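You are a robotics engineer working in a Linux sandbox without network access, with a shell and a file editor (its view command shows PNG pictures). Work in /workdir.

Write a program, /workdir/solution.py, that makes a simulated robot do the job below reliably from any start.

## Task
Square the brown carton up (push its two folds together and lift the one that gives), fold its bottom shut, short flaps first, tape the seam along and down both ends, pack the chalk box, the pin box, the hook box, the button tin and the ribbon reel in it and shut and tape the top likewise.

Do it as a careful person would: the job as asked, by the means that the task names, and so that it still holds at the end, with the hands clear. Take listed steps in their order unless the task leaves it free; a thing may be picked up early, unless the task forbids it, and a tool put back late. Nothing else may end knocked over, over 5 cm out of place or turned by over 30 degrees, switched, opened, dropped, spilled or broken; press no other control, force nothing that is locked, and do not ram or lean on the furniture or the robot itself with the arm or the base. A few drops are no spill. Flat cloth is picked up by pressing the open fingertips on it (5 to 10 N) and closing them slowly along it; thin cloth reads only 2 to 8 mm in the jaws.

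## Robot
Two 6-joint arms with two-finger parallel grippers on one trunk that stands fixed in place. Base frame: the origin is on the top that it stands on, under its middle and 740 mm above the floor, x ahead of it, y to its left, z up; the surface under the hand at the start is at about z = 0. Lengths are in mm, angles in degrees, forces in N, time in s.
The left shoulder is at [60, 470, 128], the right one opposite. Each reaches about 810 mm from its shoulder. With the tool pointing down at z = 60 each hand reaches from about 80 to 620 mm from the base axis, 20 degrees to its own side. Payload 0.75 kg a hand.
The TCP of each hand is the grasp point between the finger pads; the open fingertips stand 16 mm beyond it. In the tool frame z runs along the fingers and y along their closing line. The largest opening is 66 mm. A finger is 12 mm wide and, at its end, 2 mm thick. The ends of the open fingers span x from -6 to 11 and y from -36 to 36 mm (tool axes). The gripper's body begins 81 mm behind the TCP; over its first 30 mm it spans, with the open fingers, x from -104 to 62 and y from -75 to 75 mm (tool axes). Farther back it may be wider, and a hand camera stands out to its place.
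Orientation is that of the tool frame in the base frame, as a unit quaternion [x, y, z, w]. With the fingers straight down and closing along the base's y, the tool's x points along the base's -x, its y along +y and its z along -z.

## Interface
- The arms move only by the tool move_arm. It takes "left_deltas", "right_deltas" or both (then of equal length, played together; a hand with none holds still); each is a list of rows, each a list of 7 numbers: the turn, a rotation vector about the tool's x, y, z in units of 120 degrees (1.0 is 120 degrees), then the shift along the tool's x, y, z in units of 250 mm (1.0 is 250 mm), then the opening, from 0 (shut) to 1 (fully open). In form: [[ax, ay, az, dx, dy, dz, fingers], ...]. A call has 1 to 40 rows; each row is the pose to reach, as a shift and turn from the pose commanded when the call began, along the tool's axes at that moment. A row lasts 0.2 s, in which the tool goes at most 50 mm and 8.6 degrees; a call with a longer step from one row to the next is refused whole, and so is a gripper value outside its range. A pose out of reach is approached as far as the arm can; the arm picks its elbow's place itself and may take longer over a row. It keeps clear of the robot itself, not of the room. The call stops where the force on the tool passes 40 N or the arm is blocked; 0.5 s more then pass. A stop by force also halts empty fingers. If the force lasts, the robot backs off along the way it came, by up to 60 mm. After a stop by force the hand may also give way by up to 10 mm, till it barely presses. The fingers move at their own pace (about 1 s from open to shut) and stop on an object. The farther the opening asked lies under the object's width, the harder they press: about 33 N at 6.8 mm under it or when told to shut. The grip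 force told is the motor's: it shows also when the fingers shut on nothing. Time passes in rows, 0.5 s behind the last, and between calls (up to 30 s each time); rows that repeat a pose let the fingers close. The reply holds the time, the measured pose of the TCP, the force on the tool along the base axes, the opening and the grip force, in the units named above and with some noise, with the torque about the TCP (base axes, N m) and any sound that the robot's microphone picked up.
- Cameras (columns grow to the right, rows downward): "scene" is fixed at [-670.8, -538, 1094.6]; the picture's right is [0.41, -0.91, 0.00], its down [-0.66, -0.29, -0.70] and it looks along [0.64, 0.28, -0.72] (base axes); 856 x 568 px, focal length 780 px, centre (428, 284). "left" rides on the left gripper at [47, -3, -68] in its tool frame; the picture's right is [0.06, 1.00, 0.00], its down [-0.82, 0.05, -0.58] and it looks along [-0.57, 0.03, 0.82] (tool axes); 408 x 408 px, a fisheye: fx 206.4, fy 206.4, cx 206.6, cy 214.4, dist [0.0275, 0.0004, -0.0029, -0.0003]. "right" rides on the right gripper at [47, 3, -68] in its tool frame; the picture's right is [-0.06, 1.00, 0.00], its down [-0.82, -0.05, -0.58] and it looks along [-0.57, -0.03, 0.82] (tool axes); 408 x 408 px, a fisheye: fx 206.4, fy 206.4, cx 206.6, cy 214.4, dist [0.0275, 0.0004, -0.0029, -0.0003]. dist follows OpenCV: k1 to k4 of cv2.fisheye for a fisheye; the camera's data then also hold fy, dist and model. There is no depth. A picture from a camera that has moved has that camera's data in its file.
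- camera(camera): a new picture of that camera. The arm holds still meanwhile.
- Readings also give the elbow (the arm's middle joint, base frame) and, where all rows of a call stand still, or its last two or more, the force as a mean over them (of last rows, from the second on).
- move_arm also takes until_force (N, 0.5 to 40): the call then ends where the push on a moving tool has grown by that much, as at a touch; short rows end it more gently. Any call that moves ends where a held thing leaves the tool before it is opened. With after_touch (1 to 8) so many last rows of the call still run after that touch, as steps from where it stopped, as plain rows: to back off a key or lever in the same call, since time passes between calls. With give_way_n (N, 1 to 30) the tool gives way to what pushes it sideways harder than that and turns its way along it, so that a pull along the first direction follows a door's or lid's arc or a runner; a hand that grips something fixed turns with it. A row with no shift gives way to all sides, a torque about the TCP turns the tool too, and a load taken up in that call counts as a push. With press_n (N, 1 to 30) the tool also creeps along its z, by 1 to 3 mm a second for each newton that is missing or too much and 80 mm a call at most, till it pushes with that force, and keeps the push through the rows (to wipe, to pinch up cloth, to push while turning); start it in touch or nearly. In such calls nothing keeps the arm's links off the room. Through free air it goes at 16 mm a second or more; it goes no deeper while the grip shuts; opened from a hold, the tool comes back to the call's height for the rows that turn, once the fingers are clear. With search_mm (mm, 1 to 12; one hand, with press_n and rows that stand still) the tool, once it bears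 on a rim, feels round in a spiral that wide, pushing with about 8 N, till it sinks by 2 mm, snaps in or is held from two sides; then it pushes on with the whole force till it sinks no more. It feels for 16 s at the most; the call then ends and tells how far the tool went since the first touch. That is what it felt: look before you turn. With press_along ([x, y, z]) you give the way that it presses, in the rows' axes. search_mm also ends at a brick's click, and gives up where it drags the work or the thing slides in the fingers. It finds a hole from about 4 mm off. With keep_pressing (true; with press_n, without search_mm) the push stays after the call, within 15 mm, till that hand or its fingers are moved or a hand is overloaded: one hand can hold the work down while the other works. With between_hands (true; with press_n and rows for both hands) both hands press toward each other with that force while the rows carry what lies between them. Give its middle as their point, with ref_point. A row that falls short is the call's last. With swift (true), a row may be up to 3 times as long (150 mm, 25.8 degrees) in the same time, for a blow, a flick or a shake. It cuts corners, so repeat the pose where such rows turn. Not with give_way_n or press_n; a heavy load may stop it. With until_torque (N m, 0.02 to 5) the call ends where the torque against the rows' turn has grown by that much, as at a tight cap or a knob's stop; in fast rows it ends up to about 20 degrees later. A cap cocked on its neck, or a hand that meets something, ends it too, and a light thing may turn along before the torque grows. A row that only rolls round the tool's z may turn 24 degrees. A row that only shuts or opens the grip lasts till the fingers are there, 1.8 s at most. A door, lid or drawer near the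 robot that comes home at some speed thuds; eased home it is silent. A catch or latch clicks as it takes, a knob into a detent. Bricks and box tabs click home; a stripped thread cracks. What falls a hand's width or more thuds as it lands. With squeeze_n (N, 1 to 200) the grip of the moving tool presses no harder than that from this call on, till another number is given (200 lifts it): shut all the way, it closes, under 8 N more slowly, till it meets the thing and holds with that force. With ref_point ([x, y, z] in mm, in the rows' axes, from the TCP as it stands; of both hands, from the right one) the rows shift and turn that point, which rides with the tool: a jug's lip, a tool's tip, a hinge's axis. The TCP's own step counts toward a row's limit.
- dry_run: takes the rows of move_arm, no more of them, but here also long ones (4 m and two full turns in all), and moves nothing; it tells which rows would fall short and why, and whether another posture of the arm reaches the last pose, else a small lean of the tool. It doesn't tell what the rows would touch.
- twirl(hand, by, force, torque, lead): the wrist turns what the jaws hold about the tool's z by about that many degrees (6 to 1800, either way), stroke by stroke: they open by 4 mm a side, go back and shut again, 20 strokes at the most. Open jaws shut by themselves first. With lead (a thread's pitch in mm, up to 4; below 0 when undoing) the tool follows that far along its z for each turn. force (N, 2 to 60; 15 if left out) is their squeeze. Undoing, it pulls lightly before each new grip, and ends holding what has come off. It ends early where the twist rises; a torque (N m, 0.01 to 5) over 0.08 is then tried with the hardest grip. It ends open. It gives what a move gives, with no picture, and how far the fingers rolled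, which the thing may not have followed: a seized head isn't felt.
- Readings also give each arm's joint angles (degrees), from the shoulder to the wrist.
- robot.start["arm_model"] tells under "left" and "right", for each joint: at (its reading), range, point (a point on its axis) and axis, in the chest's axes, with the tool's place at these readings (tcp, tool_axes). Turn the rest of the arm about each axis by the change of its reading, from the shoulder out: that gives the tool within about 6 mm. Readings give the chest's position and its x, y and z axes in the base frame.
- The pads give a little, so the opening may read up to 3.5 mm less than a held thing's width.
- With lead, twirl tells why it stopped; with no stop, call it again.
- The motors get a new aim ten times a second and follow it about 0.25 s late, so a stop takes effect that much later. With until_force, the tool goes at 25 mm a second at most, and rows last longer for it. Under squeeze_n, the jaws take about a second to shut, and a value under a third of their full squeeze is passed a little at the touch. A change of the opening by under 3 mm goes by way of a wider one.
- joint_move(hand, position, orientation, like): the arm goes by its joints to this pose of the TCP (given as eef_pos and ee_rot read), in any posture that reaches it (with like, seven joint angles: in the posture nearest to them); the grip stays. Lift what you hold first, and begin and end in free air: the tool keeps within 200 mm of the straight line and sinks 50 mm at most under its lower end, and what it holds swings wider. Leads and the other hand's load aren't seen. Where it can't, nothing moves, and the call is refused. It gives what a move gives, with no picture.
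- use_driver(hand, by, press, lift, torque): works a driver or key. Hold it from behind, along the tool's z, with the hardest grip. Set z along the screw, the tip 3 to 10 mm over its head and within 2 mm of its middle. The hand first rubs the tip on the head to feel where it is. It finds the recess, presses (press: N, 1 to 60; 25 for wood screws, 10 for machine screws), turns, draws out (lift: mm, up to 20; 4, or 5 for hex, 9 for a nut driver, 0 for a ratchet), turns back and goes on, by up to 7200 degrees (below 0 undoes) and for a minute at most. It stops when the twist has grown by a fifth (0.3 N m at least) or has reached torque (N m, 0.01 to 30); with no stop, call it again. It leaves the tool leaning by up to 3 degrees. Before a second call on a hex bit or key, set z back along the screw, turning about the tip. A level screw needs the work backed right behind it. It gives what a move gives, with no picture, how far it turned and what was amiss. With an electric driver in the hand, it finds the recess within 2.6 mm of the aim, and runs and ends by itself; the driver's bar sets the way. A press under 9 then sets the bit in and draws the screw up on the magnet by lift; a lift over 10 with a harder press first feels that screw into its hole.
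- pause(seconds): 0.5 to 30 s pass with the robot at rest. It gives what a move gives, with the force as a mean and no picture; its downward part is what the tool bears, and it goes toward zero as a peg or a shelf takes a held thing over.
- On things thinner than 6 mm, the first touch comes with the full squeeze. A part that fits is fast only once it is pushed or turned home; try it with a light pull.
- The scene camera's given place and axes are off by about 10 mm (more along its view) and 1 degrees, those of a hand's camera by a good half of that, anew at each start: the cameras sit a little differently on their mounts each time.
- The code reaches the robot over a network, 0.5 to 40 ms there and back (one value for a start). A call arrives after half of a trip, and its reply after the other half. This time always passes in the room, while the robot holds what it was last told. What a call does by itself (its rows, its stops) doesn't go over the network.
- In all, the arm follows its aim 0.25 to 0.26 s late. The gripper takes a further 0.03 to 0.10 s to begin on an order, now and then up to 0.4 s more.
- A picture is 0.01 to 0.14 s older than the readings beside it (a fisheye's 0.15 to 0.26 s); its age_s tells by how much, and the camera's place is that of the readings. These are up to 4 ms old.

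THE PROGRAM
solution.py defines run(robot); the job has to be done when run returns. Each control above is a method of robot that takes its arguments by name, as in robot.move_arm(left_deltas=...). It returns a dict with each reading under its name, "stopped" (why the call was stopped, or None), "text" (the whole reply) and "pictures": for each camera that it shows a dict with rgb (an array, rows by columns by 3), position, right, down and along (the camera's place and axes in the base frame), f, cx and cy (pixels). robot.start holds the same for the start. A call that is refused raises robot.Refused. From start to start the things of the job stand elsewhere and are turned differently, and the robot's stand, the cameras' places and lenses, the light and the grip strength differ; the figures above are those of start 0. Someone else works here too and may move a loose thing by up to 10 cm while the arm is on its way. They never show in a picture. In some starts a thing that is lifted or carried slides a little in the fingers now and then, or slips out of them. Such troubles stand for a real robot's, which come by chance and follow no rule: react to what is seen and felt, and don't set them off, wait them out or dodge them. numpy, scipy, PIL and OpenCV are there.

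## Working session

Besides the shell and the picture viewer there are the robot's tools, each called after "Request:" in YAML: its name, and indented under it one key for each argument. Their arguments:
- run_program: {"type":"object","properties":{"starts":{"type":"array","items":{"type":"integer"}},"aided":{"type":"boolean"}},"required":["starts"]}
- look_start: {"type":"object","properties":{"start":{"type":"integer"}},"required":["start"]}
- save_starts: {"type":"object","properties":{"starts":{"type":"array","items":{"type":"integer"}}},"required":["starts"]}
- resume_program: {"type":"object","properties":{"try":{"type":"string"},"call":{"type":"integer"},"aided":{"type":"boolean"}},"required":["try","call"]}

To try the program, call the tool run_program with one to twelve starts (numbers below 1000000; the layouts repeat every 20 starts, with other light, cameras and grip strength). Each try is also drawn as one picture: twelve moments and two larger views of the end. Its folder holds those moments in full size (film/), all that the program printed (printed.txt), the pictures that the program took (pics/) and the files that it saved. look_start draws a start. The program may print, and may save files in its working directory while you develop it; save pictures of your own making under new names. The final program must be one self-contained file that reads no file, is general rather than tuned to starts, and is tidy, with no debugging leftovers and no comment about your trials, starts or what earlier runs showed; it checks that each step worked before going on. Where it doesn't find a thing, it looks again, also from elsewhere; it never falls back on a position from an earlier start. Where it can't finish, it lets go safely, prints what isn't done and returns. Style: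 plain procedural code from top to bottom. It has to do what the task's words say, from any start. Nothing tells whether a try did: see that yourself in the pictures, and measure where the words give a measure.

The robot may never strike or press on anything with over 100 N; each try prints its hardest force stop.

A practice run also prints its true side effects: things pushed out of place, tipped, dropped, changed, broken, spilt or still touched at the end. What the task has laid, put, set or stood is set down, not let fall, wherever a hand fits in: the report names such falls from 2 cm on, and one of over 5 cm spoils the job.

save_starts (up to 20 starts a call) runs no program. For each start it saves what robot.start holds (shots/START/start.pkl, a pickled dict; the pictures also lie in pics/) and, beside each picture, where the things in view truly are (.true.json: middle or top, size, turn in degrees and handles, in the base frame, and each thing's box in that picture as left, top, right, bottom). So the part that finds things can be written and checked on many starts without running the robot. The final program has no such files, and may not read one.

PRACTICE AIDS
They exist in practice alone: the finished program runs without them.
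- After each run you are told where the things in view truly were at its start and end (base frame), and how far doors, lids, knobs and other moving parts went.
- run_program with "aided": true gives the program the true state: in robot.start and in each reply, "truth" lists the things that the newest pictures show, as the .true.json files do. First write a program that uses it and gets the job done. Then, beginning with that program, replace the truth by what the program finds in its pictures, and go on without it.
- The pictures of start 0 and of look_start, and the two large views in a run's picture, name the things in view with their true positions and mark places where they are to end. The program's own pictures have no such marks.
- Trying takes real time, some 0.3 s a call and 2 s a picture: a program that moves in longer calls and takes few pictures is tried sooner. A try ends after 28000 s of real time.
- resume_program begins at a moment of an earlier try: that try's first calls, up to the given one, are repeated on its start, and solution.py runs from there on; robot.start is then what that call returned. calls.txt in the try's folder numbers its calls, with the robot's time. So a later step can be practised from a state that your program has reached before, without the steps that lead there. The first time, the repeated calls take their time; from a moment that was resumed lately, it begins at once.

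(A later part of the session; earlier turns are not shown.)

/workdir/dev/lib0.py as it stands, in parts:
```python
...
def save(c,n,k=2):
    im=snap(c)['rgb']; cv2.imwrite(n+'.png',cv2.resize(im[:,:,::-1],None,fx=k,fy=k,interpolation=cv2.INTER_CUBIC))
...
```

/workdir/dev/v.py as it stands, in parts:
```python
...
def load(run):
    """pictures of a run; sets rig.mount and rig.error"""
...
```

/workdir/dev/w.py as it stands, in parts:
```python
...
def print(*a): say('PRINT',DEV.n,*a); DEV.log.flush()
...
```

Request:
run_program:
  starts: [192,193,194,195,196,197,198,199,204,205,206,207]
  aided: false

```text
start 192: the program ran to its end; ended at 1243 s after 697 calls; force stops 0; side effects: none; picture: runs/077_start192/film.png
truly, at the start (base frame, mm): brown carton middle [135.0, -226.0, 2.0], turned -98.0 degrees; chalk box middle [272.0, 204.0, 26.0], turned -102.0 degrees; brown carton inside top [96.0, -221.0, 79.0], turned -98.0 degrees; pin box middle [150.0, 39.0, 23.0], turned -94.0 degrees; hook box middle [164.0, 138.0, 25.0], turned -98.0 degrees; button tin middle [246.0, 20.0, 26.0], turned -98.0 degrees; ribbon reel middle [261.0, 110.0, 26.0], turned -108.0 degrees; trimmings board middle [212.0, 119.0, 6.0], turned -98.0 degrees; carton leaflet middle [484.0, -352.0, 133.0], turned -79.0 degrees; brown carton back top flap middle [196.0, -387.0, 11.0], turned to 0.0 degrees (shut 90.0, open 0.0); brown carton front top flap middle [218.0, -239.0, 2.0], turned to 0.0 degrees (shut 90.0, open 0.0); brown carton left top flap middle [219.0, -203.0, 8.0], turned to 0.0 degrees (shut 90.0, open 0.0); green t-shirt middle [633.0, 4.0, 29.0]; brown carton back wall middle [113.0, -375.0, 11.0], turned to 178.0 degrees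 (shut 90.0, open 0.0); purple shorts middle [464.0, 284.0, 22.0]; brown carton left wall middle [140.0, -192.0, 8.0], turned to 2.0 degrees (shut 90.0, open 0.0)
truly, at the end (base frame, mm): brown carton middle [167.0, -171.0, 47.0], turned -6.0 degrees; red tape gun middle [137.0, -665.0, 29.0], turned -1.0 degrees; trimmings board middle [211.0, 125.0, 6.0], turned -97.0 degrees; purple shorts middle [464.0, 284.0, 22.0]; brown carton back wall middle [148.0, -323.0, 47.0], turned to 88.2 degrees (shut 90.0, open 0.0); brown carton back top flap middle [151.0, -285.0, 93.0], turned to 90.1 degrees (shut 90.0, open 0.0)
truly, parts that move: brown carton back top flap turns from 90 (shut) to 0 (open) degrees: 0 at the start, -104.3 to 90.4 on the way, 90.1 at the end; brown carton front top flap turns from 90 (shut) to 0 (open) degrees: 0 at the start, -105.9 to 90.4 on the way, 90.3 at the end; brown carton left top flap turns from 90 (shut) to 0 (open) degrees: 0 at the start, 0 to 148.7 on the way, 90.2 at the end; brown carton back wall turns from 90 (shut) to 0 (open) degrees: 178 at the start, 45 to 178 on the way, 88.2 at the end; brown carton left wall turns from 90 (shut) to 0 (open) degrees: 2 at the start, 2 to 135 on the way, 91.8 at the end; brown carton left bottom flap turns from 90 (shut) to 0 (open) degrees: 0 at the start, 0 to 147.5 on the way, 89.7 at the end; brown carton front bottom flap turns from 90 (shut) to 0 (open) degrees: 0 at the start, -65.2 to 90.4 on the way, 90 at the end; brown carton back bottom flap turns from 90 (shut) to 0 (open) degrees: 0 at the start, -57.4 to 90.4 on the way, 90 at the end

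start 193: the program ran to its end; ended at 1430 s after 792 calls; force stops 0; side effects: none; picture: runs/077_start193/film.png
truly, at the start (base frame, mm): brown carton middle [185.0, -290.0, 2.0], turned -106.0 degrees; chalk box middle [320.0, -1.0, 26.0], turned -176.0 degrees; brown carton inside top [147.0, -279.0, 79.0], turned -106.0 degrees; pin box middle [129.0, 73.0, 23.0], turned -169.0 degrees; hook box middle [228.0, 86.0, 25.0], turned -173.0 degrees; button tin middle [136.0, -25.0, 26.0], turned -173.0 degrees; ribbon reel middle [227.0, -15.0, 26.0], turned 177.0 degrees; trimmings board middle [223.0, 35.0, 6.0], turned -173.0 degrees; brown carton back top flap middle [225.0, -457.0, 11.0], turned to 0.0 degrees (shut 90.0, open 0.0); brown carton front top flap middle [266.0, -313.0, 2.0], turned to 0.0 degrees (shut 90.0, open 0.0); brown carton left top flap middle [271.0, -278.0, 8.0], turned to 0.0 degrees (shut 90.0, open 0.0); carton leaflet middle [507.0, -350.0, 133.0], turned -72.0 degrees; brown carton back wall middle [144.0, -434.0, 11.0], turned to 178.0 degrees (shut 90.0, open 0.0); brown carton left wall middle [195.0, -256.0, 8.0], turned to 2.0 degrees (shut 90.0, open 0.0); brown carton back bottom flap middle [63.0, -411.0, 11.0], turned to 0.0 degrees (shut 90.0, open 0.0); brown carton left bottom flap middle [118.0, -234.0, 8.0], turned to 0.0 degrees (shut 90.0, open 0.0)
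truly, at the end (base frame, mm): brown carton middle [173.0, -171.0, 47.0], turned -4.0 degrees; red tape gun middle [147.0, -652.0, 29.0], turned 6.0 degrees; trimmings board middle [224.0, 37.0, 6.0], turned 175.0 degrees; purple shorts middle [465.0, 284.0, 22.0]; brown carton front top flap middle [170.0, -209.0, 93.0], turned to 90.3 degrees (shut 90.0, open 0.0); brown carton back wall middle [156.0, -324.0, 47.0], turned to 87.9 degrees (shut 90.0, open 0.0); brown carton back top flap middle [159.0, -286.0, 93.0], turned to 90.1 degrees (shut 90.0, open 0.0); brown carton left top flap middle [91.0, -243.0, 89.0], turned to 90.7 degrees (shut 90.0, open 0.0); green t-shirt middle [633.0, 4.0, 29.0]
truly, parts that move: brown carton back top flap turns from 90 (shut) to 0 (open) degrees: 0 at the start, -103.7 to 90.4 on the way, 90.1 at the end; brown carton front top flap turns from 90 (shut) to 0 (open) degrees: 0 at the start, -101.5 to 90.4 on the way, 90.3 at the end; brown carton left top flap turns from 90 (shut) to 0 (open) degrees: 0 at the start, 0 to 149.6 on the way, 90.7 at the end; brown carton back wall turns from 90 (shut) to 0 (open) degrees: 178 at the start, 45 to 178 on the way, 87.9 at the end; brown carton left wall turns from 90 (shut) to 0 (open) degrees: 2 at the start, 2 to 135 on the way, 92.1 at the end; brown carton back bottom flap turns from 90 (shut) to 0 (open) degrees: 0 at the start, -65.1 to 90.3 on the way, 90 at the end; brown carton left bottom flap turns from 90 (shut) to 0 (open) degrees: 0 at the start, 0 to 147.4 on the way, 89.7 at the end; brown carton front bottom flap turns from 90 (shut) to 0 (open) degrees: 0 at the start, -65.6 to 90.4 on the way, 90 at the end
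Setback: a thing has slipped from the right hand.
Setback: the tape gun is not to be seen.

start 194: the program ran to its end; ended at 1354 s after 789 calls; force stops 0; side effects: none; picture: runs/077_start194/film.png
truly, at the start (base frame, mm): chalk box middle [163.0, 37.0, 26.0], turned 12.0 degrees; brown carton inside top [111.0, -287.0, 79.0], turned -82.0 degrees; pin box middle [362.0, -9.0, 23.0], turned 19.0 degrees; hook box middle [266.0, -36.0, 25.0], turned 15.0 degrees; button tin middle [342.0, 87.0, 26.0], turned 16.0 degrees; ribbon reel middle [252.0, 64.0, 26.0], turned 6.0 degrees; carton leaflet middle [457.0, -360.0, 133.0], turned -95.0 degrees; brown carton back top flap middle [254.0, -418.0, 11.0], turned to 0.0 degrees (shut 90.0, open 0.0); purple shorts middle [465.0, 284.0, 22.0]; brown carton back wall middle [171.0, -430.0, 11.0], turned to 178.0 degrees (shut 90.0, open 0.0); brown carton front top flap middle [233.0, -269.0, 2.0], turned to 0.0 degrees (shut 90.0, open 0.0); brown carton left top flap middle [225.0, -235.0, 8.0], turned to 0.0 degrees (shut 90.0, open 0.0); brown carton left wall middle [146.0, -246.0, 8.0], turned to 2.0 degrees (shut 90.0, open 0.0); brown carton back bottom flap middle [88.0, -441.0, 11.0], turned to 0.0 degrees (shut 90.0, open 0.0); red tape gun middle [160.0, -650.0, 29.0], turned -2.0 degrees; brown carton front bottom flap middle [67.0, -293.0, 2.0], turned to 0.0 degrees (shut 90.0, open 0.0)
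truly, at the end (base frame, mm): brown carton middle [175.0, -169.0, 47.0], turned -4.0 degrees; red tape gun middle [169.0, -670.0, 29.0], turned -3.0 degrees; trimmings board middle [264.0, 15.0, 6.0], turned 3.0 degrees; purple shorts middle [465.0, 284.0, 22.0]; brown carton front top flap middle [172.0, -207.0, 93.0], turned to 90.3 degrees (shut 90.0, open 0.0); green t-shirt middle [633.0, 4.0, 29.0]; brown carton back wall middle [159.0, -321.0, 47.0], turned to 88.4 degrees (shut 90.0, open 0.0); brown carton back top flap middle [162.0, -283.0, 93.0], turned to 90.1 degrees (shut 90.0, open 0.0); brown carton left top flap middle [93.0, -240.0, 89.0], turned to 90.3 degrees (shut 90.0, open 0.0)
truly, parts that move: brown carton back top flap turns from 90 (shut) to 0 (open) degrees: 0 at the start, -102.7 to 90.4 on the way, 90.1 at the end; brown carton back wall turns from 90 (shut) to 0 (open) degrees: 178 at the start, 45 to 178 on the way, 88.4 at the end; brown carton front top flap turns from 90 (shut) to 0 (open) degrees: 0 at the start, -106.6 to 90.4 on the way, 90.3 at the end; brown carton left top flap turns from 90 (shut) to 0 (open) degrees: 0 at the start, 0 to 148.9 on the way, 90.3 at the end; brown carton left wall turns from 90 (shut) to 0 (open) degrees: 2 at the start, 2 to 135 on the way, 91.6 at the end; brown carton back bottom flap turns from 90 (shut) to 0 (open) degrees: 0 at the start, -63.6 to 90.4 on the way, 90 at the end; brown carton front bottom flap turns from 90 (shut) to 0 (open) degrees: 0 at the start, -66.4 to 90.4 on the way, 90 at the end; brown carton left bottom flap turns from 90 (shut) to 0 (open) degrees: 0 at the start, 0 to 146.1 on the way, 89.7 at the end

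start 195: the program ran to its end; ended at 1332 s after 751 calls; force stops 0; side effects: none; picture: runs/077_start195/film.png
truly, at the start (base frame, mm): chalk box middle [115.0, -52.0, 26.0], turned 87.0 degrees; brown carton inside top [22.0, -232.0, 79.0], turned -99.0 degrees; pin box middle [212.0, 129.0, 23.0], turned 94.0 degrees; hook box middle [212.0, 29.0, 25.0], turned 90.0 degrees; button tin middle [114.0, 134.0, 26.0], turned 90.0 degrees; ribbon reel middle [112.0, 42.0, 26.0], turned 80.0 degrees; purple shorts middle [414.0, 334.0, 22.0]; carton leaflet middle [436.0, -271.0, 133.0], turned -81.0 degrees; thread stand base middle [475.0, -295.0, 638.0], turned -90.0 degrees; brown carton back top flap middle [120.0, -400.0, 11.0], turned to 0.0 degrees (shut 90.0, open 0.0); brown carton front top flap middle [144.0, -252.0, 2.0], turned to 0.0 degrees (shut 90.0, open 0.0); brown carton left top flap middle [145.0, -217.0, 8.0], turned to 0.0 degrees (shut 90.0, open 0.0); brown carton back wall middle [37.0, -387.0, 11.0], turned to 178.0 degrees (shut 90.0, open 0.0); red tape gun middle [131.0, -652.0, 29.0], turned 21.0 degrees; brown carton left wall middle [67.0, -204.0, 8.0], turned to 2.0 degrees (shut 90.0, open 0.0)
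truly, at the end (base frame, mm): brown carton middle [171.0, -168.0, 47.0], turned -4.0 degrees; red tape gun middle [135.0, -651.0, 29.0], turned 20.0 degrees; trimmings board middle [164.0, 47.0, 6.0], turned 92.0 degrees; brown carton front top flap middle [168.0, -206.0, 93.0], turned to 90.5 degrees (shut 90.0, open 0.0); purple shorts middle [414.0, 334.0, 22.0]; brown carton left top flap middle [91.0, -239.0, 88.0], turned to 92.0 degrees (shut 90.0, open 0.0); brown carton back wall middle [159.0, -321.0, 47.0], turned to 89.7 degrees (shut 90.0, open 0.0); brown carton back top flap middle [162.0, -283.0, 93.0], turned to 90.3 degrees (shut 90.0, open 0.0); green t-shirt middle [583.0, 54.0, 29.0]; brown carton left wall middle [53.0, -236.0, 47.0], turned to 90.3 degrees (shut 90.0, open 0.0)
truly, parts that move: brown carton back top flap turns from 90 (shut) to 0 (open) degrees: 0 at the start, -103.6 to 90.6 on the way, 90.3 at the end; brown carton front top flap turns from 90 (shut) to 0 (open) degrees: 0 at the start, -104 to 90.6 on the way, 90.5 at the end; brown carton left top flap turns from 90 (shut) to 0 (open) degrees: 0 at the start, 0 to 148.1 on the way, 92 at the end; brown carton back wall turns from 90 (shut) to 0 (open) degrees: 178 at the start, 45 to 178 on the way, 89.7 at the end; brown carton left wall turns from 90 (shut) to 0 (open) degrees: 2 at the start, 2 to 135 on the way, 90.3 at the end; brown carton left bottom flap turns from 90 (shut) to 0 (open) degrees: 0 at the start, 0 to 149.4 on the way, 89.7 at the end; brown carton front bottom flap turns from 90 (shut) to 0 (open) degrees: 0 at the start, -59.1 to 90.6 on the way, 90 at the end; brown carton back bottom flap turns from 90 (shut) to 0 (open) degrees: 0 at the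 start, -59.9 to 90.6 on the way, 90 at the end

start 196: the program ran to its end; ended at 1353 s after 754 calls; force stops 0; side effects: none; picture: runs/077_start196/film.png
truly, at the start (base frame, mm): chalk box middle [324.0, 156.0, 26.0], turned -86.0 degrees; brown carton inside top [224.0, -319.0, 79.0], turned -138.0 degrees; pin box middle [251.0, -36.0, 23.0], turned -79.0 degrees; hook box middle [237.0, 63.0, 25.0], turned -83.0 degrees; button tin middle [348.0, -29.0, 26.0], turned -82.0 degrees; ribbon reel middle [338.0, 63.0, 26.0], turned -92.0 degrees; purple shorts middle [464.0, 284.0, 22.0]; carton leaflet middle [506.0, -325.0, 133.0], turned -89.0 degrees; brown carton left top flap middle [330.0, -384.0, 8.0], turned to 0.0 degrees (shut 90.0, open 0.0); brown carton front top flap middle [307.0, -411.0, 2.0], turned to 0.0 degrees (shut 90.0, open 0.0); brown carton left wall middle [277.0, -325.0, 8.0], turned to 2.0 degrees (shut 90.0, open 0.0); brown carton back top flap middle [195.0, -511.0, 11.0], turned to 0.0 degrees (shut 90.0, open 0.0); brown carton left bottom flap middle [224.0, -265.0, 8.0], turned to 0.0 degrees (shut 90.0, open 0.0); brown carton back wall middle [139.0, -449.0, 11.0], turned to 178.0 degrees (shut 90.0, open 0.0); brown carton front bottom flap middle [195.0, -286.0, 2.0], turned to 0.0 degrees (shut 90.0, open 0.0); red tape gun middle [178.0, -679.0, 29.0], turned -8.0 degrees
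truly, at the end (base frame, mm): brown carton middle [172.0, -169.0, 47.0], turned -4.0 degrees; red tape gun middle [183.0, -680.0, 29.0], turned -8.0 degrees; trimmings board middle [289.0, 59.0, 6.0], turned -85.0 degrees; purple shorts middle [464.0, 284.0, 22.0]; green t-shirt middle [633.0, 4.0, 29.0]; brown carton back wall middle [155.0, -322.0, 47.0], turned to 87.8 degrees (shut 90.0, open 0.0); brown carton front top flap middle [169.0, -208.0, 93.0], turned to 90.3 degrees (shut 90.0, open 0.0); brown carton back top flap middle [158.0, -284.0, 93.0], turned to 90.1 degrees (shut 90.0, open 0.0); brown carton right top flap middle [237.0, -250.0, 89.0], turned to 90.6 degrees (shut 90.0, open 0.0)
truly, parts that move: brown carton left top flap turns from 90 (shut) to 0 (open) degrees: 0 at the start, 0 to 148.6 on the way, 90.1 at the end; brown carton front top flap turns from 90 (shut) to 0 (open) degrees: 0 at the start, -103.5 to 90.4 on the way, 90.3 at the end; brown carton left wall turns from 90 (shut) to 0 (open) degrees: 2 at the start, 2 to 135 on the way, 92.2 at the end; brown carton back top flap turns from 90 (shut) to 0 (open) degrees: 0 at the start, -103.8 to 90.4 on the way, 90.1 at the end; brown carton left bottom flap turns from 90 (shut) to 0 (open) degrees: 0 at the start, 0 to 148.3 on the way, 89.7 at the end; brown carton back wall turns from 90 (shut) to 0 (open) degrees: 178 at the start, 45 to 178 on the way, 87.8 at the end; brown carton front bottom flap turns from 90 (shut) to 0 (open) degrees: 0 at the start, -65.8 to 90.4 on the way, 90 at the end; brown carton back bottom flap turns from 90 (shut) to 0 (open) degrees: 0 at the start, -58.4 to 90.4 on the way, 90 at the end

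start 197: the program ran to its end; ended at 1328 s after 760 calls; force stops 0; side effects: none; picture: runs/077_start197/film.png
truly, at the start (base frame, mm): brown carton middle [128.0, -256.0, 2.0], turned -71.0 degrees; chalk box middle [397.0, -26.0, 26.0], turned -174.0 degrees; brown carton inside top [90.0, -268.0, 79.0], turned -71.0 degrees; pin box middle [203.0, 40.0, 23.0], turned -167.0 degrees; hook box middle [301.0, 57.0, 25.0], turned -171.0 degrees; button tin middle [214.0, -57.0, 26.0], turned -170.0 degrees; ribbon reel middle [305.0, -44.0, 26.0], turned 180.0 degrees; trimmings board middle [298.0, 6.0, 6.0], turned -170.0 degrees; carton leaflet middle [498.0, -362.0, 133.0], turned -87.0 degrees; brown carton back top flap middle [255.0, -371.0, 11.0], turned to 0.0 degrees (shut 90.0, open 0.0); brown carton left top flap middle [192.0, -197.0, 8.0], turned to 0.0 degrees (shut 90.0, open 0.0); brown carton back wall middle [175.0, -398.0, 11.0], turned to 178.0 degrees (shut 90.0, open 0.0); red tape gun middle [180.0, -632.0, 29.0], turned 7.0 degrees; brown carton front top flap middle [207.0, -229.0, 2.0], turned to 0.0 degrees (shut 90.0, open 0.0); brown carton left wall middle [116.0, -222.0, 8.0], turned to 2.0 degrees (shut 90.0, open 0.0); brown carton back bottom flap middle [96.0, -424.0, 11.0], turned to 0.0 degrees (shut 90.0, open 0.0)
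truly, at the end (base frame, mm): brown carton middle [173.0, -169.0, 47.0], turned -5.0 degrees; red tape gun middle [184.0, -649.0, 29.0], turned 8.0 degrees; trimmings board middle [296.0, 5.0, 6.0], turned 174.0 degrees; purple shorts middle [465.0, 284.0, 22.0]; brown carton front top flap middle [170.0, -207.0, 93.0], turned to 90.3 degrees (shut 90.0, open 0.0); green t-shirt middle [633.0, 4.0, 29.0]; brown carton right top flap middle [237.0, -251.0, 88.0], turned to 91.0 degrees (shut 90.0, open 0.0); brown carton right wall middle [275.0, -256.0, 47.0], turned to 91.8 degrees (shut 90.0, open 0.0); brown carton back wall middle [155.0, -322.0, 47.0], turned to 88.2 degrees (shut 90.0, open 0.0); brown carton back top flap middle [158.0, -284.0, 93.0], turned to 90.1 degrees (shut 90.0, open 0.0)
truly, parts that move: brown carton back top flap turns from 90 (shut) to 0 (open) degrees: 0 at the start, -105.2 to 90.4 on the way, 90.1 at the end; brown carton left top flap turns from 90 (shut) to 0 (open) degrees: 0 at the start, -0.1 to 149 on the way, 90.3 at the end; brown carton back wall turns from 90 (shut) to 0 (open) degrees: 178 at the start, 45 to 178 on the way, 88.2 at the end; brown carton front top flap turns from 90 (shut) to 0 (open) degrees: 0 at the start, -102.8 to 90.4 on the way, 90.3 at the end; brown carton left wall turns from 90 (shut) to 0 (open) degrees: 2 at the start, 2 to 135 on the way, 91.8 at the end; brown carton back bottom flap turns from 90 (shut) to 0 (open) degrees: 0 at the start, -67.4 to 90.4 on the way, 90 at the end; brown carton left bottom flap turns from 90 (shut) to 0 (open) degrees: 0 at the start, 0 to 148.3 on the way, 89.7 at the end; brown carton front bottom flap turns from 90 (shut) to 0 (open) degrees: 0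 at the start, -67.1 to 90.4 on the way, 90 at the end

start 198: the program ran to its end; ended at 1241 s after 725 calls; force stops 0; side effects: none; picture: runs/077_start198/film.png
truly, at the start (base frame, mm): brown carton middle [186.0, -181.0, 2.0], turned -107.0 degrees; chalk box middle [356.0, 6.0, 26.0], turned 175.0 degrees; brown carton inside top [148.0, -169.0, 79.0], turned -107.0 degrees; pin box middle [178.0, 109.0, 23.0], turned -178.0 degrees; hook box middle [278.0, 107.0, 25.0], turned 178.0 degrees; button tin middle [170.0, 12.0, 26.0], turned 178.0 degrees; ribbon reel middle [262.0, 7.0, 26.0], turned 168.0 degrees; trimmings board middle [265.0, 57.0, 6.0], turned 178.0 degrees; carton leaflet middle [502.0, -334.0, 133.0], turned -93.0 degrees; brown carton back top flap middle [223.0, -349.0, 11.0], turned to 0.0 degrees (shut 90.0, open 0.0); brown carton left top flap middle [273.0, -170.0, 8.0], turned to 0.0 degrees (shut 90.0, open 0.0); brown carton front top flap middle [266.0, -205.0, 2.0], turned to 0.0 degrees (shut 90.0, open 0.0); brown carton left wall middle [196.0, -147.0, 8.0], turned to 2.0 degrees (shut 90.0, open 0.0); purple shorts middle [465.0, 284.0, 22.0]; brown carton back wall middle [143.0, -324.0, 11.0], turned to 178.0 degrees (shut 90.0, open 0.0); green t-shirt middle [633.0, 4.0, 29.0]
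truly, at the end (base frame, mm): brown carton middle [176.0, -171.0, 47.0], turned -5.0 degrees; red tape gun middle [183.0, -632.0, 29.0], turned 12.0 degrees; trimmings board middle [262.0, 59.0, 6.0], turned 167.0 degrees; purple shorts middle [465.0, 284.0, 22.0]; brown carton front top flap middle [172.0, -209.0, 93.0], turned to 90.3 degrees (shut 90.0, open 0.0); brown carton back wall middle [157.0, -323.0, 47.0], turned to 87.7 degrees (shut 90.0, open 0.0); green t-shirt middle [633.0, 4.0, 29.0]; brown carton back top flap middle [160.0, -285.0, 93.0], turned to 90.1 degrees (shut 90.0, open 0.0); brown carton right top flap middle [240.0, -252.0, 89.0], turned to 90.4 degrees (shut 90.0, open 0.0)
truly, parts that move: brown carton back top flap turns from 90 (shut) to 0 (open) degrees: 0 at the start, -102.8 to 90.4 on the way, 90.1 at the end; brown carton left top flap turns from 90 (shut) to 0 (open) degrees: 0 at the start, 0 to 148.6 on the way, 90 at the end; brown carton front top flap turns from 90 (shut) to 0 (open) degrees: 0 at the start, -104.7 to 90.4 on the way, 90.3 at the end; brown carton left wall turns from 90 (shut) to 0 (open) degrees: 2 at the start, 2 to 135 on the way, 92.3 at the end; brown carton back wall turns from 90 (shut) to 0 (open) degrees: 178 at the start, 45 to 178 on the way, 87.7 at the end; brown carton left bottom flap turns from 90 (shut) to 0 (open) degrees: 0 at the start, 0 to 147.4 on the way, 89.7 at the end; brown carton front bottom flap turns from 90 (shut) to 0 (open) degrees: 0 at the start, -68.2 to 90.4 on the way, 90 at the end; brown carton back bottom flap turns from 90 (shut) to 0 (open) degrees: 0 at the start, -56.7 to 90.3 on the way, 90 at the end

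start 199: the program ran to its end; ended at 1330 s after 749 calls; force stops 0; side effects: none; picture: runs/077_start199/film.png
truly, at the start (base frame, mm): brown carton middle [104.0, -299.0, 2.0], turned -91.0 degrees; chalk box middle [184.0, -30.0, 26.0], turned 94.0 degrees; brown carton inside top [64.0, -299.0, 79.0], turned -91.0 degrees; pin box middle [257.0, 161.0, 23.0], turned 101.0 degrees; hook box middle [271.0, 62.0, 25.0], turned 97.0 degrees; button tin middle [160.0, 154.0, 26.0], turned 98.0 degrees; ribbon reel middle [170.0, 63.0, 26.0], turned 88.0 degrees; carton leaflet middle [495.0, -329.0, 133.0], turned -99.0 degrees; brown carton back top flap middle [186.0, -450.0, 11.0], turned to 0.0 degrees (shut 90.0, open 0.0); purple shorts middle [465.0, 284.0, 22.0]; brown carton front top flap middle [187.0, -300.0, 2.0], turned to 0.0 degrees (shut 90.0, open 0.0); brown carton left top flap middle [184.0, -265.0, 8.0], turned to 0.0 degrees (shut 90.0, open 0.0); brown carton back wall middle [102.0, -449.0, 11.0], turned to 178.0 degrees (shut 90.0, open 0.0); brown carton left wall middle [104.0, -264.0, 8.0], turned to 2.0 degrees (shut 90.0, open 0.0); red tape gun middle [174.0, -695.0, 29.0], turned 11.0 degrees; brown carton back bottom flap middle [18.0, -448.0, 11.0], turned to 0.0 degrees (shut 90.0, open 0.0)
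truly, at the end (base frame, mm): brown carton middle [175.0, -169.0, 47.0], turned -5.0 degrees; red tape gun middle [178.0, -697.0, 29.0], turned 11.0 degrees; trimmings board middle [220.0, 73.0, 6.0], turned 98.0 degrees; purple shorts middle [465.0, 284.0, 22.0]; brown carton front top flap middle [172.0, -207.0, 93.0], turned to 90.3 degrees (shut 90.0, open 0.0); brown carton back wall middle [157.0, -322.0, 47.0], turned to 88.4 degrees (shut 90.0, open 0.0); brown carton back top flap middle [161.0, -284.0, 93.0], turned to 90.1 degrees (shut 90.0, open 0.0)
truly, parts that move: brown carton back top flap turns from 90 (shut) to 0 (open) degrees: 0 at the start, -100.7 to 90.4 on the way, 90.1 at the end; brown carton front top flap turns from 90 (shut) to 0 (open) degrees: 0 at the start, -103.2 to 90.4 on the way, 90.3 at the end; brown carton left top flap turns from 90 (shut) to 0 (open) degrees: 0 at the start, 0 to 148.2 on the way, 90 at the end; brown carton back wall turns from 90 (shut) to 0 (open) degrees: 178 at the start, 45 to 178 on the way, 88.4 at the end; brown carton left wall turns from 90 (shut) to 0 (open) degrees: 2 at the start, 2 to 135 on the way, 91.6 at the end; brown carton back bottom flap turns from 90 (shut) to 0 (open) degrees: 0 at the start, -57.4 to 90.4 on the way, 90 at the end; brown carton left bottom flap turns from 90 (shut) to 0 (open) degrees: 0 at the start, 0 to 147.9 on the way, 89.7 at the end; brown carton front bottom flap turns from 90 (shut) to 0 (open) degrees: 0 at the start, -66.3 to 90.4 on the way, 90 at the end
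Setback: a thing has slipped from the right hand.

start 204: the program ran to its end; ended at 1489 s after 869 calls; force stops 0; side effects: none; picture: runs/077_start204/film.png
truly, at the start (base frame, mm): brown carton middle [188.0, -310.0, 2.0], turned -82.0 degrees; chalk box middle [166.0, 21.0, 26.0], turned 76.0 degrees; brown carton inside top [149.0, -316.0, 79.0], turned -82.0 degrees; pin box middle [294.0, 182.0, 23.0], turned 84.0 degrees; hook box middle [277.0, 83.0, 25.0], turned 80.0 degrees; button tin middle [198.0, 204.0, 26.0], turned 80.0 degrees; ribbon reel middle [181.0, 114.0, 26.0], turned 70.0 degrees; trimmings board middle [229.0, 104.0, 6.0], turned 80.0 degrees; carton leaflet middle [482.0, -365.0, 133.0], turned -86.0 degrees; brown carton left top flap middle [262.0, -264.0, 8.0], turned to 0.0 degrees (shut 90.0, open 0.0); brown carton back top flap middle [293.0, -446.0, 11.0], turned to 0.0 degrees (shut 90.0, open 0.0); brown carton back wall middle [210.0, -458.0, 11.0], turned to 178.0 degrees (shut 90.0, open 0.0); brown carton left wall middle [183.0, -275.0, 8.0], turned to 2.0 degrees (shut 90.0, open 0.0); brown carton front top flap middle [271.0, -298.0, 2.0], turned to 0.0 degrees (shut 90.0, open 0.0); brown carton back bottom flap middle [127.0, -470.0, 11.0], turned to 0.0 degrees (shut 90.0, open 0.0); brown carton left bottom flap middle [104.0, -287.0, 8.0], turned to 0.0 degrees (shut 90.0, open 0.0)
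truly, at the end (base frame, mm): brown carton middle [175.0, -169.0, 47.0], turned -5.0 degrees; red tape gun middle [166.0, -673.0, 29.0], turned -17.0 degrees; trimmings board middle [223.0, 107.0, 6.0], turned 82.0 degrees; purple shorts middle [464.0, 284.0, 22.0]; brown carton back top flap middle [162.0, -284.0, 93.0], turned to 90.1 degrees (shut 90.0, open 0.0); brown carton front top flap middle [172.0, -207.0, 93.0], turned to 90.3 degrees (shut 90.0, open 0.0)
truly, parts that move: brown carton left top flap turns from 90 (shut) to 0 (open) degrees: 0 at the start, 0 to 147.3 on the way, 90 at the end; brown carton back top flap turns from 90 (shut) to 0 (open) degrees: 0 at the start, -102.9 to 90.4 on the way, 90.1 at the end; brown carton back wall turns from 90 (shut) to 0 (open) degrees: 178 at the start, 45 to 178 on the way, 88.9 at the end; brown carton left wall turns from 90 (shut) to 0 (open) degrees: 2 at the start, 2 to 135 on the way, 91.1 at the end; brown carton front top flap turns from 90 (shut) to 0 (open) degrees: 0 at the start, -102.1 to 90.4 on the way, 90.3 at the end; brown carton back bottom flap turns from 90 (shut) to 0 (open) degrees: 0 at the start, -66.6 to 90.4 on the way, 90 at the end; brown carton left bottom flap turns from 90 (shut) to 0 (open) degrees: 0 at the start, 0 to 147 on the way, 89.7 at the end; brown carton front bottom flap turns from 90 (shut) to 0 (open) degrees: 0 at the start, -65.6 to 90.4 on the way, 90 at the end
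Setback: a thing has slipped from the left hand.

start 205: the program ran to its end; ended at 1350 s after 754 calls; force stops 2, the hardest at 40 N; side effects: none; picture: runs/077_start205/film.png
truly, at the start (base frame, mm): chalk box middle [364.0, -40.0, 26.0], turned 179.0 degrees; brown carton inside top [83.0, -274.0, 79.0], turned -66.0 degrees; pin box middle [180.0, 50.0, 23.0], turned -174.0 degrees; hook box middle [280.0, 54.0, 25.0], turned -178.0 degrees; button tin middle [178.0, -48.0, 26.0], turned -178.0 degrees; ribbon reel middle [270.0, -46.0, 26.0], turned 172.0 degrees; carton leaflet middle [475.0, -335.0, 133.0], turned -94.0 degrees; brown carton back top flap middle [257.0, -361.0, 11.0], turned to 0.0 degrees (shut 90.0, open 0.0); brown carton back wall middle [180.0, -395.0, 11.0], turned to 178.0 degrees (shut 90.0, open 0.0); brown carton front top flap middle [196.0, -224.0, 2.0], turned to 0.0 degrees (shut 90.0, open 0.0); purple shorts middle [465.0, 284.0, 22.0]; brown carton left top flap middle [178.0, -194.0, 8.0], turned to 0.0 degrees (shut 90.0, open 0.0); brown carton back bottom flap middle [104.0, -429.0, 11.0], turned to 0.0 degrees (shut 90.0, open 0.0); brown carton left wall middle [105.0, -226.0, 8.0], turned to 2.0 degrees (shut 90.0, open 0.0); brown carton front bottom flap middle [43.0, -292.0, 2.0], turned to 0.0 degrees (shut 90.0, open 0.0); brown carton left bottom flap middle [32.0, -259.0, 8.0], turned to 0.0 degrees (shut 90.0, open 0.0)
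truly, at the end (base frame, mm): brown carton middle [174.0, -172.0, 47.0], turned -5.0 degrees; red tape gun middle [173.0, -686.0, 29.0], turned -17.0 degrees; trimmings board middle [268.0, 4.0, 6.0], turned 168.0 degrees; purple shorts middle [465.0, 284.0, 22.0]; brown carton front top flap middle [171.0, -210.0, 93.0], turned to 90.4 degrees (shut 90.0, open 0.0); brown carton right top flap middle [241.0, -254.0, 88.0], turned to 92.2 degrees (shut 90.0, open 0.0); green t-shirt middle [633.0, 4.0, 29.0]; brown carton back wall middle [160.0, -325.0, 47.0], turned to 89.6 degrees (shut 90.0, open 0.0); brown carton back top flap middle [163.0, -287.0, 93.0], turned to 90.2 degrees (shut 90.0, open 0.0); brown carton left top flap middle [94.0, -243.0, 88.0], turned to 91.7 degrees (shut 90.0, open 0.0)
truly, parts that move: brown carton back top flap turns from 90 (shut) to 0 (open) degrees: 0 at the start, -99.7 to 90.5 on the way, 90.2 at the end; brown carton back wall turns from 90 (shut) to 0 (open) degrees: 178 at the start, 45 to 178 on the way, 89.6 at the end; brown carton front top flap turns from 90 (shut) to 0 (open) degrees: 0 at the start, -104.4 to 90.5 on the way, 90.4 at the end; brown carton left top flap turns from 90 (shut) to 0 (open) degrees: 0 at the start, 0 to 148.5 on the way, 91.7 at the end; brown carton back bottom flap turns from 90 (shut) to 0 (open) degrees: 0 at the start, -61.7 to 90.6 on the way, 90 at the end; brown carton left wall turns from 90 (shut) to 0 (open) degrees: 2 at the start, 2 to 135 on the way, 90.4 at the end; brown carton front bottom flap turns from 90 (shut) to 0 (open) degrees: 0 at the start, -67.5 to 90.6 on the way, 90 at the end; brown carton left bottom flap turns from 90 (shut) to 0 (open) degrees: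 0 at the start, 0 to 148.1 on the way, 89.7 at the end

start 206: the program ran to its end; ended at 1453 s after 838 calls; force stops 1, the hardest at 40 N; side effects: none; picture: runs/077_start206/film.png
truly, at the start (base frame, mm): brown carton middle [87.0, -271.0, 2.0], turned -104.0 degrees; chalk box middle [122.0, -69.0, 26.0], turned 81.0 degrees; brown carton inside top [48.0, -261.0, 79.0], turned -104.0 degrees; pin box middle [236.0, 101.0, 23.0], turned 88.0 degrees; hook box middle [227.0, 2.0, 25.0], turned 84.0 degrees; button tin middle [139.0, 116.0, 26.0], turned 85.0 degrees; ribbon reel middle [128.0, 25.0, 26.0], turned 75.0 degrees; carton leaflet middle [417.0, -362.0, 133.0], turned -90.0 degrees; trimmings board middle [178.0, 18.0, 6.0], turned 85.0 degrees; brown carton front top flap middle [168.0, -291.0, 2.0], turned to 0.0 degrees (shut 90.0, open 0.0); brown carton left top flap middle [173.0, -256.0, 8.0], turned to 0.0 degrees (shut 90.0, open 0.0); brown carton back top flap middle [131.0, -437.0, 11.0], turned to 0.0 degrees (shut 90.0, open 0.0); green t-shirt middle [583.0, 54.0, 29.0]; brown carton left wall middle [95.0, -237.0, 8.0], turned to 2.0 degrees (shut 90.0, open 0.0); brown carton back wall middle [50.0, -416.0, 11.0], turned to 178.0 degrees (shut 90.0, open 0.0); brown carton left bottom flap middle [18.0, -217.0, 8.0], turned to 0.0 degrees (shut 90.0, open 0.0)
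truly, at the end (base frame, mm): brown carton middle [175.0, -171.0, 47.0], turned -6.0 degrees; red tape gun middle [124.0, -680.0, 29.0], turned -17.0 degrees; trimmings board middle [178.0, 25.0, 6.0], turned 85.0 degrees; brown carton front top flap middle [171.0, -209.0, 93.0], turned to 90.3 degrees (shut 90.0, open 0.0); brown carton left top flap middle [90.0, -240.0, 89.0], turned to 90.9 degrees (shut 90.0, open 0.0); brown carton back top flap middle [157.0, -285.0, 93.0], turned to 90.1 degrees (shut 90.0, open 0.0); brown carton back wall middle [153.0, -323.0, 47.0], turned to 87.8 degrees (shut 90.0, open 0.0); green t-shirt middle [583.0, 54.0, 29.0]; brown carton left wall middle [52.0, -235.0, 47.0], turned to 92.2 degrees (shut 90.0, open 0.0)
truly, parts that move: brown carton front top flap turns from 90 (shut) to 0 (open) degrees: 0 at the start, -102.9 to 90.4 on the way, 90.3 at the end; brown carton left top flap turns from 90 (shut) to 0 (open) degrees: 0 at the start, 0 to 150.2 on the way, 90.9 at the end; brown carton back top flap turns from 90 (shut) to 0 (open) degrees: 0 at the start, -102 to 90.4 on the way, 90.1 at the end; brown carton left wall turns from 90 (shut) to 0 (open) degrees: 2 at the start, 2 to 135 on the way, 92.2 at the end; brown carton back wall turns from 90 (shut) to 0 (open) degrees: 178 at the start, 45 to 178 on the way, 87.8 at the end; brown carton left bottom flap turns from 90 (shut) to 0 (open) degrees: 0 at the start, 0 to 146.5 on the way, 89.7 at the end; brown carton front bottom flap turns from 90 (shut) to 0 (open) degrees: 0 at the start, -71.4 to 90.4 on the way, 90 at the end; brown carton back bottom flap turns from 90 (shut) to 0 (open) degrees: 0 at the start, -63.7 to 90.4 on the way, 90 at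 the end
Setback: a place is out of reach.

start 207: the program ran to its end; ended at 1217 s after 682 calls; force stops 0; side effects: none; picture: runs/077_start207/film.png
truly, at the start (base frame, mm): brown carton middle [68.0, -226.0, 2.0], turned -111.0 degrees; chalk box middle [256.0, 164.0, 26.0], turned -105.0 degrees; brown carton inside top [31.0, -212.0, 79.0], turned -111.0 degrees; pin box middle [125.0, 6.0, 23.0], turned -98.0 degrees; hook box middle [144.0, 104.0, 25.0], turned -102.0 degrees; button tin middle [220.0, -18.0, 26.0], turned -101.0 degrees; ribbon reel middle [240.0, 71.0, 26.0], turned -111.0 degrees; carton leaflet middle [402.0, -312.0, 133.0], turned -85.0 degrees; purple shorts middle [415.0, 334.0, 22.0]; brown carton back top flap middle [94.0, -395.0, 11.0], turned to 0.0 degrees (shut 90.0, open 0.0); brown carton front top flap middle [147.0, -255.0, 2.0], turned to 0.0 degrees (shut 90.0, open 0.0); brown carton left top flap middle [155.0, -221.0, 8.0], turned to 0.0 degrees (shut 90.0, open 0.0); red tape gun middle [93.0, -637.0, 29.0], turned 3.0 degrees; brown carton back wall middle [16.0, -366.0, 11.0], turned to 178.0 degrees (shut 90.0, open 0.0); brown carton left wall middle [81.0, -193.0, 8.0], turned to 2.0 degrees (shut 90.0, open 0.0); brown carton back bottom flap middle [-63.0, -336.0, 11.0], turned to 0.0 degrees (shut 90.0, open 0.0)
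truly, at the end (base frame, mm): brown carton middle [174.0, -166.0, 47.0], turned -4.0 degrees; red tape gun middle [101.0, -638.0, 29.0], turned 4.0 degrees; trimmings board middle [191.0, 84.0, 6.0], turned -100.0 degrees; purple shorts middle [415.0, 334.0, 22.0]; brown carton front top flap middle [171.0, -204.0, 93.0], turned to 90.3 degrees (shut 90.0, open 0.0); brown carton back wall middle [160.0, -319.0, 47.0], turned to 89.0 degrees (shut 90.0, open 0.0); green t-shirt middle [583.0, 54.0, 29.0]; brown carton back top flap middle [163.0, -281.0, 93.0], turned to 90.1 degrees (shut 90.0, open 0.0)
truly, parts that move: brown carton back top flap turns from 90 (shut) to 0 (open) degrees: 0 at the start, -101.3 to 90.4 on the way, 90.1 at the end; brown carton front top flap turns from 90 (shut) to 0 (open) degrees: 0 at the start, -104.3 to 90.4 on the way, 90.3 at the end; brown carton left top flap turns from 90 (shut) to 0 (open) degrees: 0 at the start, 0 to 147.7 on the way, 90.3 at the end; brown carton back wall turns from 90 (shut) to 0 (open) degrees: 178 at the start, 45 to 178 on the way, 89 at the end; brown carton left wall turns from 90 (shut) to 0 (open) degrees: 2 at the start, 2 to 135 on the way, 91 at the end; brown carton back bottom flap turns from 90 (shut) to 0 (open) degrees: 0 at the start, -66.4 to 90.4 on the way, 90 at the end; brown carton left bottom flap turns from 90 (shut) to 0 (open) degrees: 0 at the start, 0 to 148.9 on the way, 89.7 at the end; brown carton front bottom flap turns from 90 (shut) to 0 (open) degrees: 0 at the start, -65.8 to 90.4 on the way, 90 at the end
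```

```bash
cd /workdir; cmp solution.py runs/077_start192/solution.py && echo same; for d in runs/077*; do echo "$d: $(cat $d/printed.txt | tr '\n' '|') pics $(ls $d/pics/*.png | wc -l)"; done; ls runs/077_start192; ls runs/077_start192/pics | tail -8; ls runs/077_start192/film; python3 -c "
from PIL import Image; print(Image.open('runs/077_start192/film.png').size)"
```

```text
same
runs/077_start192:  pics 119
runs/077_start193: Setback: a thing has slipped from the right hand.|Setback: the tape gun is not to be seen.| pics 134
runs/077_start194:  pics 129
runs/077_start195:  pics 129
runs/077_start196:  pics 127
runs/077_start197:  pics 124
runs/077_start198:  pics 123
runs/077_start199: Setback: a thing has slipped from the right hand.| pics 125
runs/077_start204: Setback: a thing has slipped from the left hand.| pics 141
runs/077_start205:  pics 127
runs/077_start206: Setback: a place is out of reach.| pics 133
runs/077_start207:  pics 117
calls.txt
film
film.png
pics
printed.txt
solution.py
731_left.json
731_left.png
750_left.json
750_left.png
752_left.json
752_left.png
755_right.json
755_right.png
00_0s.png
01_39s.png
02_83s.png
03_136s.png
04_218s.png
05_305s.png
06_429s.png
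07_594s.png
08_774s.png
09_954s.png
10_1122s.png
11_1243s.png
(1280, 1000)
```

View /workdir/runs/077_start192/film.png

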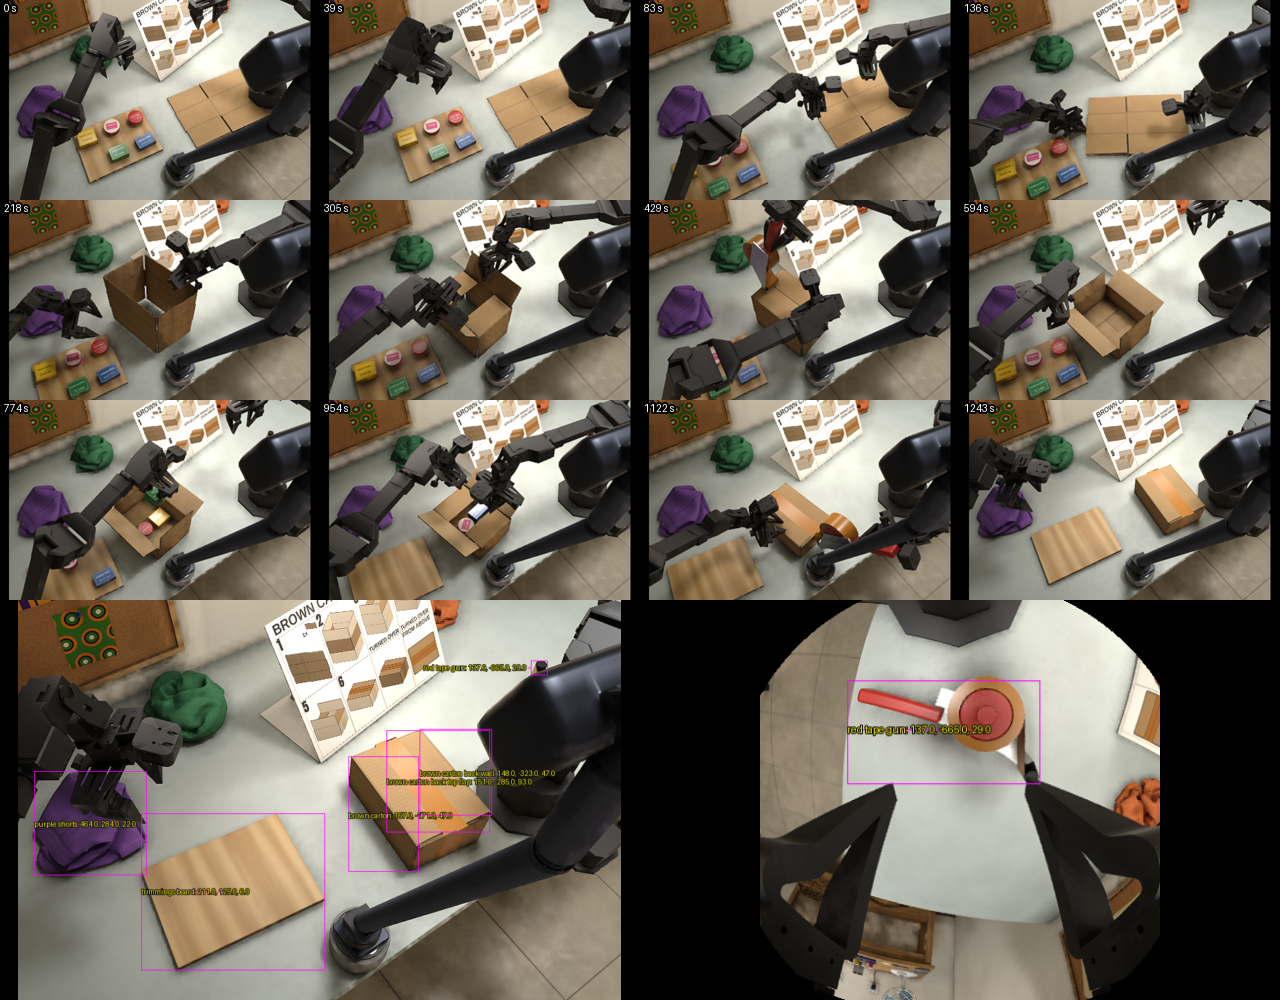

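```bash
cd /workdir; cat runs/077_start192/pics/755_right.json | head -c 600; echo; ls runs/077_start192/pics/*.png | xargs -n1 basename | sed 's/.png//; s/_left/L/; s/_right/R/' | tr '\n' ' '; echo; python3 - <<'E'
import json,glob,numpy as np
for f in sorted(glob.glob('runs/077_start192/pics/*.json'))[43:]:
    j=json.load(open(f)); print(f.split('/')[-1][:-5],np.round(j['position']).astype(int).tolist(),np.round(j['along'],1).tolist(),end=' | ')
E
```

```text
{"position": [132.5, -633.6, 340.0], "right": [0.932, 0.3626, 0.0085], "down": [0.3038, -0.7932, 0.5278], "along": [0.1982, -0.4893, -0.8493], "f": 206.4, "cx": 206.6, "cy": 214.4, "fy": 206.4, "dist": [0.0275, 0.0004, -0.0029, -0.0003], "model": "fisheye", "age_s": 0.229}
000L 000R 000_scene 003L 004R 007L 008R 010L 011R 014L 015R 017L 018R 021L 022R 024L 025R 028L 029R 031L 032R 035L 036R 039L 041L 044L 066L 069L 071R 097R 143R 151R 165L 166R 169L 170R 181L 182R 212L 213R 245L 253R 255R 266R 271R 273R 285R 299R 307R 312R 339L 340R 352L 353R 355L 356R 367L 368R 371L 373L 375L 377L 382L 391R 404L 406L 408L 410L 424L 426L 428L 430L 434L 444R 456L 458L 460L 463L 465L 469L 478R 491L 493L 495L 497L 499L 503L 513R 525L 527L 529L 532L 534L 538L 547R 560L 562L 563R 590L 591R 620L 627R 629R 639R 644R 646R 660R 674R 680R 688R 714L 715R 725R 727L 729L 731L 750L 752L 755R 
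266_right [83, -676, 256] [0.1, 0.1, -1.0] | 271_right [219, -338, 503] [-0.1, 0.9, -0.3] | 273_right [347, -68, 336] [-0.2, 0.9, -0.3] | 285_right [256, -78, 388] [-0.1, 0.9, -0.3] | 299_right [242, -100, 393] [-0.2, 0.9, -0.3] | 307_right [22, -152, 351] [-0.0, 1.0, -0.3] | 312_right [-60, -173, 293] [0.0, 1.0, -0.2] | 339_left [188, 194, 428] [0.2, -0.9, -0.4] | 340_right [189, -248, 438] [0.2, 0.9, -0.5] | 352_left [191, 172, 382] [0.2, -0.9, -0.5] | 353_right [180, -242, 357] [0.2, 0.9, -0.5] | 355_left [191, 171, 382] [0.2, -0.9, -0.5] | 356_right [180, -242, 357] [0.2, 0.9, -0.5] | 367_left [193, 169, 370] [0.2, -0.8, -0.5] | 368_right [181, -243, 355] [0.2, 0.9, -0.5] | 371_left [198, 239, 366] [0.2, -0.3, -0.9] | 373_left [320, 315, 332] [-0.6, -0.5, -0.6] | 375_left [261, 347, 296] [0.3, -0.2, -0.9] | 377_left [361, 429, 262] [-0.6, -0.6, -0.6] | 382_left [224, 292, 118] [0.1, 0.9, -0.5] | 391_right [179, -242, 362] [0.2, 0.9, -0.5] | 404_left [176, 51, 268] [0.2, -0.7, -0.7] | 406_left [181, 273, 363] [0.2, -0.4, -0.9] | 408_left [312, 330, 335] [-0.6, -0.5, -0.6] | 410_left [119, 229, 177] [0.5, -0.0, -0.9] | 424_left [196, 270, 366] [0.2, -0.3, -0.9] | 426_left [328, 327, 333] [-0.6, -0.4, -0.6] | 428_left [207, 196, 302] [0.2, -0.4, -0.9] | 430_left [305, 270, 275] [-0.6, -0.6, -0.6] | 434_left [245, 270, 117] [-0.4, -0.8, -0.4] | 444_right [180, -242, 361] [0.2, 0.9, -0.5] | 456_left [175, 42, 274] [0.2, -0.7, -0.7] | 458_left [199, 253, 371] [0.2, -0.3, -0.9] | 460_left [315, 336, 344] [-0.6, -0.5, -0.6] | 463_left [152, 244, 301] [0.1, -0.2, -1.0] | 465_left [256, 295, 274] [-0.7, -0.3, -0.7] | 469_left [118, 242, 119] [0.0, 0.9, -0.5] | 478_right [180, -241, 362] [0.2, 0.9, -0.5] | 491_left [175, 50, 268] [0.2, -0.7, -0.7] | 493_left [198, 262, 361] [0.2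, -0.3, -0.9] | 495_left [314, 345, 332] [-0.6, -0.5, -0.6] | 497_left [220, 291, 298] [0.3, -0.3, -0.9] | 499_left [334, 349, 268] [-0.6, -0.5, -0.6] | 503_left [289, 323, 123] [-0.8, -0.4, -0.5] | 513_right [179, -241, 361] [0.2, 0.9, -0.5] | 525_left [175, 43, 269] [0.2, -0.7, -0.7] | 527_left [200, 255, 367] [0.2, -0.3, -0.9] | 529_left [316, 339, 339] [-0.6, -0.5, -0.6] | 532_left [109, 219, 307] [0.1, -0.4, -0.9] | 534_left [222, 228, 283] [-0.6, -0.4, -0.7] | 538_left [113, 154, 133] [-0.1, 0.8, -0.6] | 547_right [181, -240, 361] [0.2, 0.9, -0.5] | 560_left [175, 51, 269] [0.2, -0.7, -0.7] | 562_left [189, 179, 378] [0.2, -0.9, -0.5] | 563_right [177, -246, 360] [0.2, 0.9, -0.5] | 590_left [191, 170, 375] [0.2, -0.9, -0.5] | 591_right [183, -236, 357] [0.2, 0.9, -0.5] | 620_left [190, 174, 378] [0.2, -0.8, -0.5] | 627_right [179, -247, 358] [0.2, 0.9, -0.5] | 629_right [129, -633, 333] [0.2, -0.5, -0.9] | 639_right [89, -675, 258] [0.1, 0.1, -1.0] | 644_right [201, -341, 436] [-0.1, 1.0, -0.3] | 646_right [337, -76, 267] [-0.1, 0.9, -0.4] | 660_right [247, -88, 314] [-0.1, 0.9, -0.4] | 674_right [234, -104, 322] [-0.2, 0.9, -0.3] | 680_right [13, -153, 282] [-0.0, 1.0, -0.3] | 688_right [-72, -165, 226] [0.1, 1.0, -0.2] | 714_left [194, 169, 373] [0.2, -0.8, -0.5] | 715_right [185, -243, 360] [0.2, 0.9, -0.5] | 725_right [123, -447, 374] [0.3, 0.8, -0.5] | 727_left [201, 258, 366] [0.2, -0.3, -0.9] | 729_left [318, 337, 333] [-0.6, -0.5, -0.6] | 731_left [144, 268, 179] [0.4, -0.0, -0.9] | 750_left [201, 132, 369] [0.2, -0.5, -0.9] | 752_left [302, 244, 332] [-0.5, -0.6, -0.6] | 755_right [132, -634, 340] [0.2, -0.5, -0.8] | 
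```

```bash
cd /workdir; python3 - <<'E'
from PIL import Image, ImageDraw
import glob
o=Image.new('RGB',(4*480,3*300))
for i,d in enumerate(sorted(glob.glob('runs/077*'))):
    im=Image.open(sorted(glob.glob(d+'/film/*.png'))[-1]).convert('RGB').resize((480,300),Image.LANCZOS)
    ImageDraw.Draw(im).text((20,4),d[-3:],fill=(255,255,0)); o.paste(im,((i%4)*480,(i//4)*300))
o.save('dev/tmp_077_ends.png')
E
```

```text
(no output)
```

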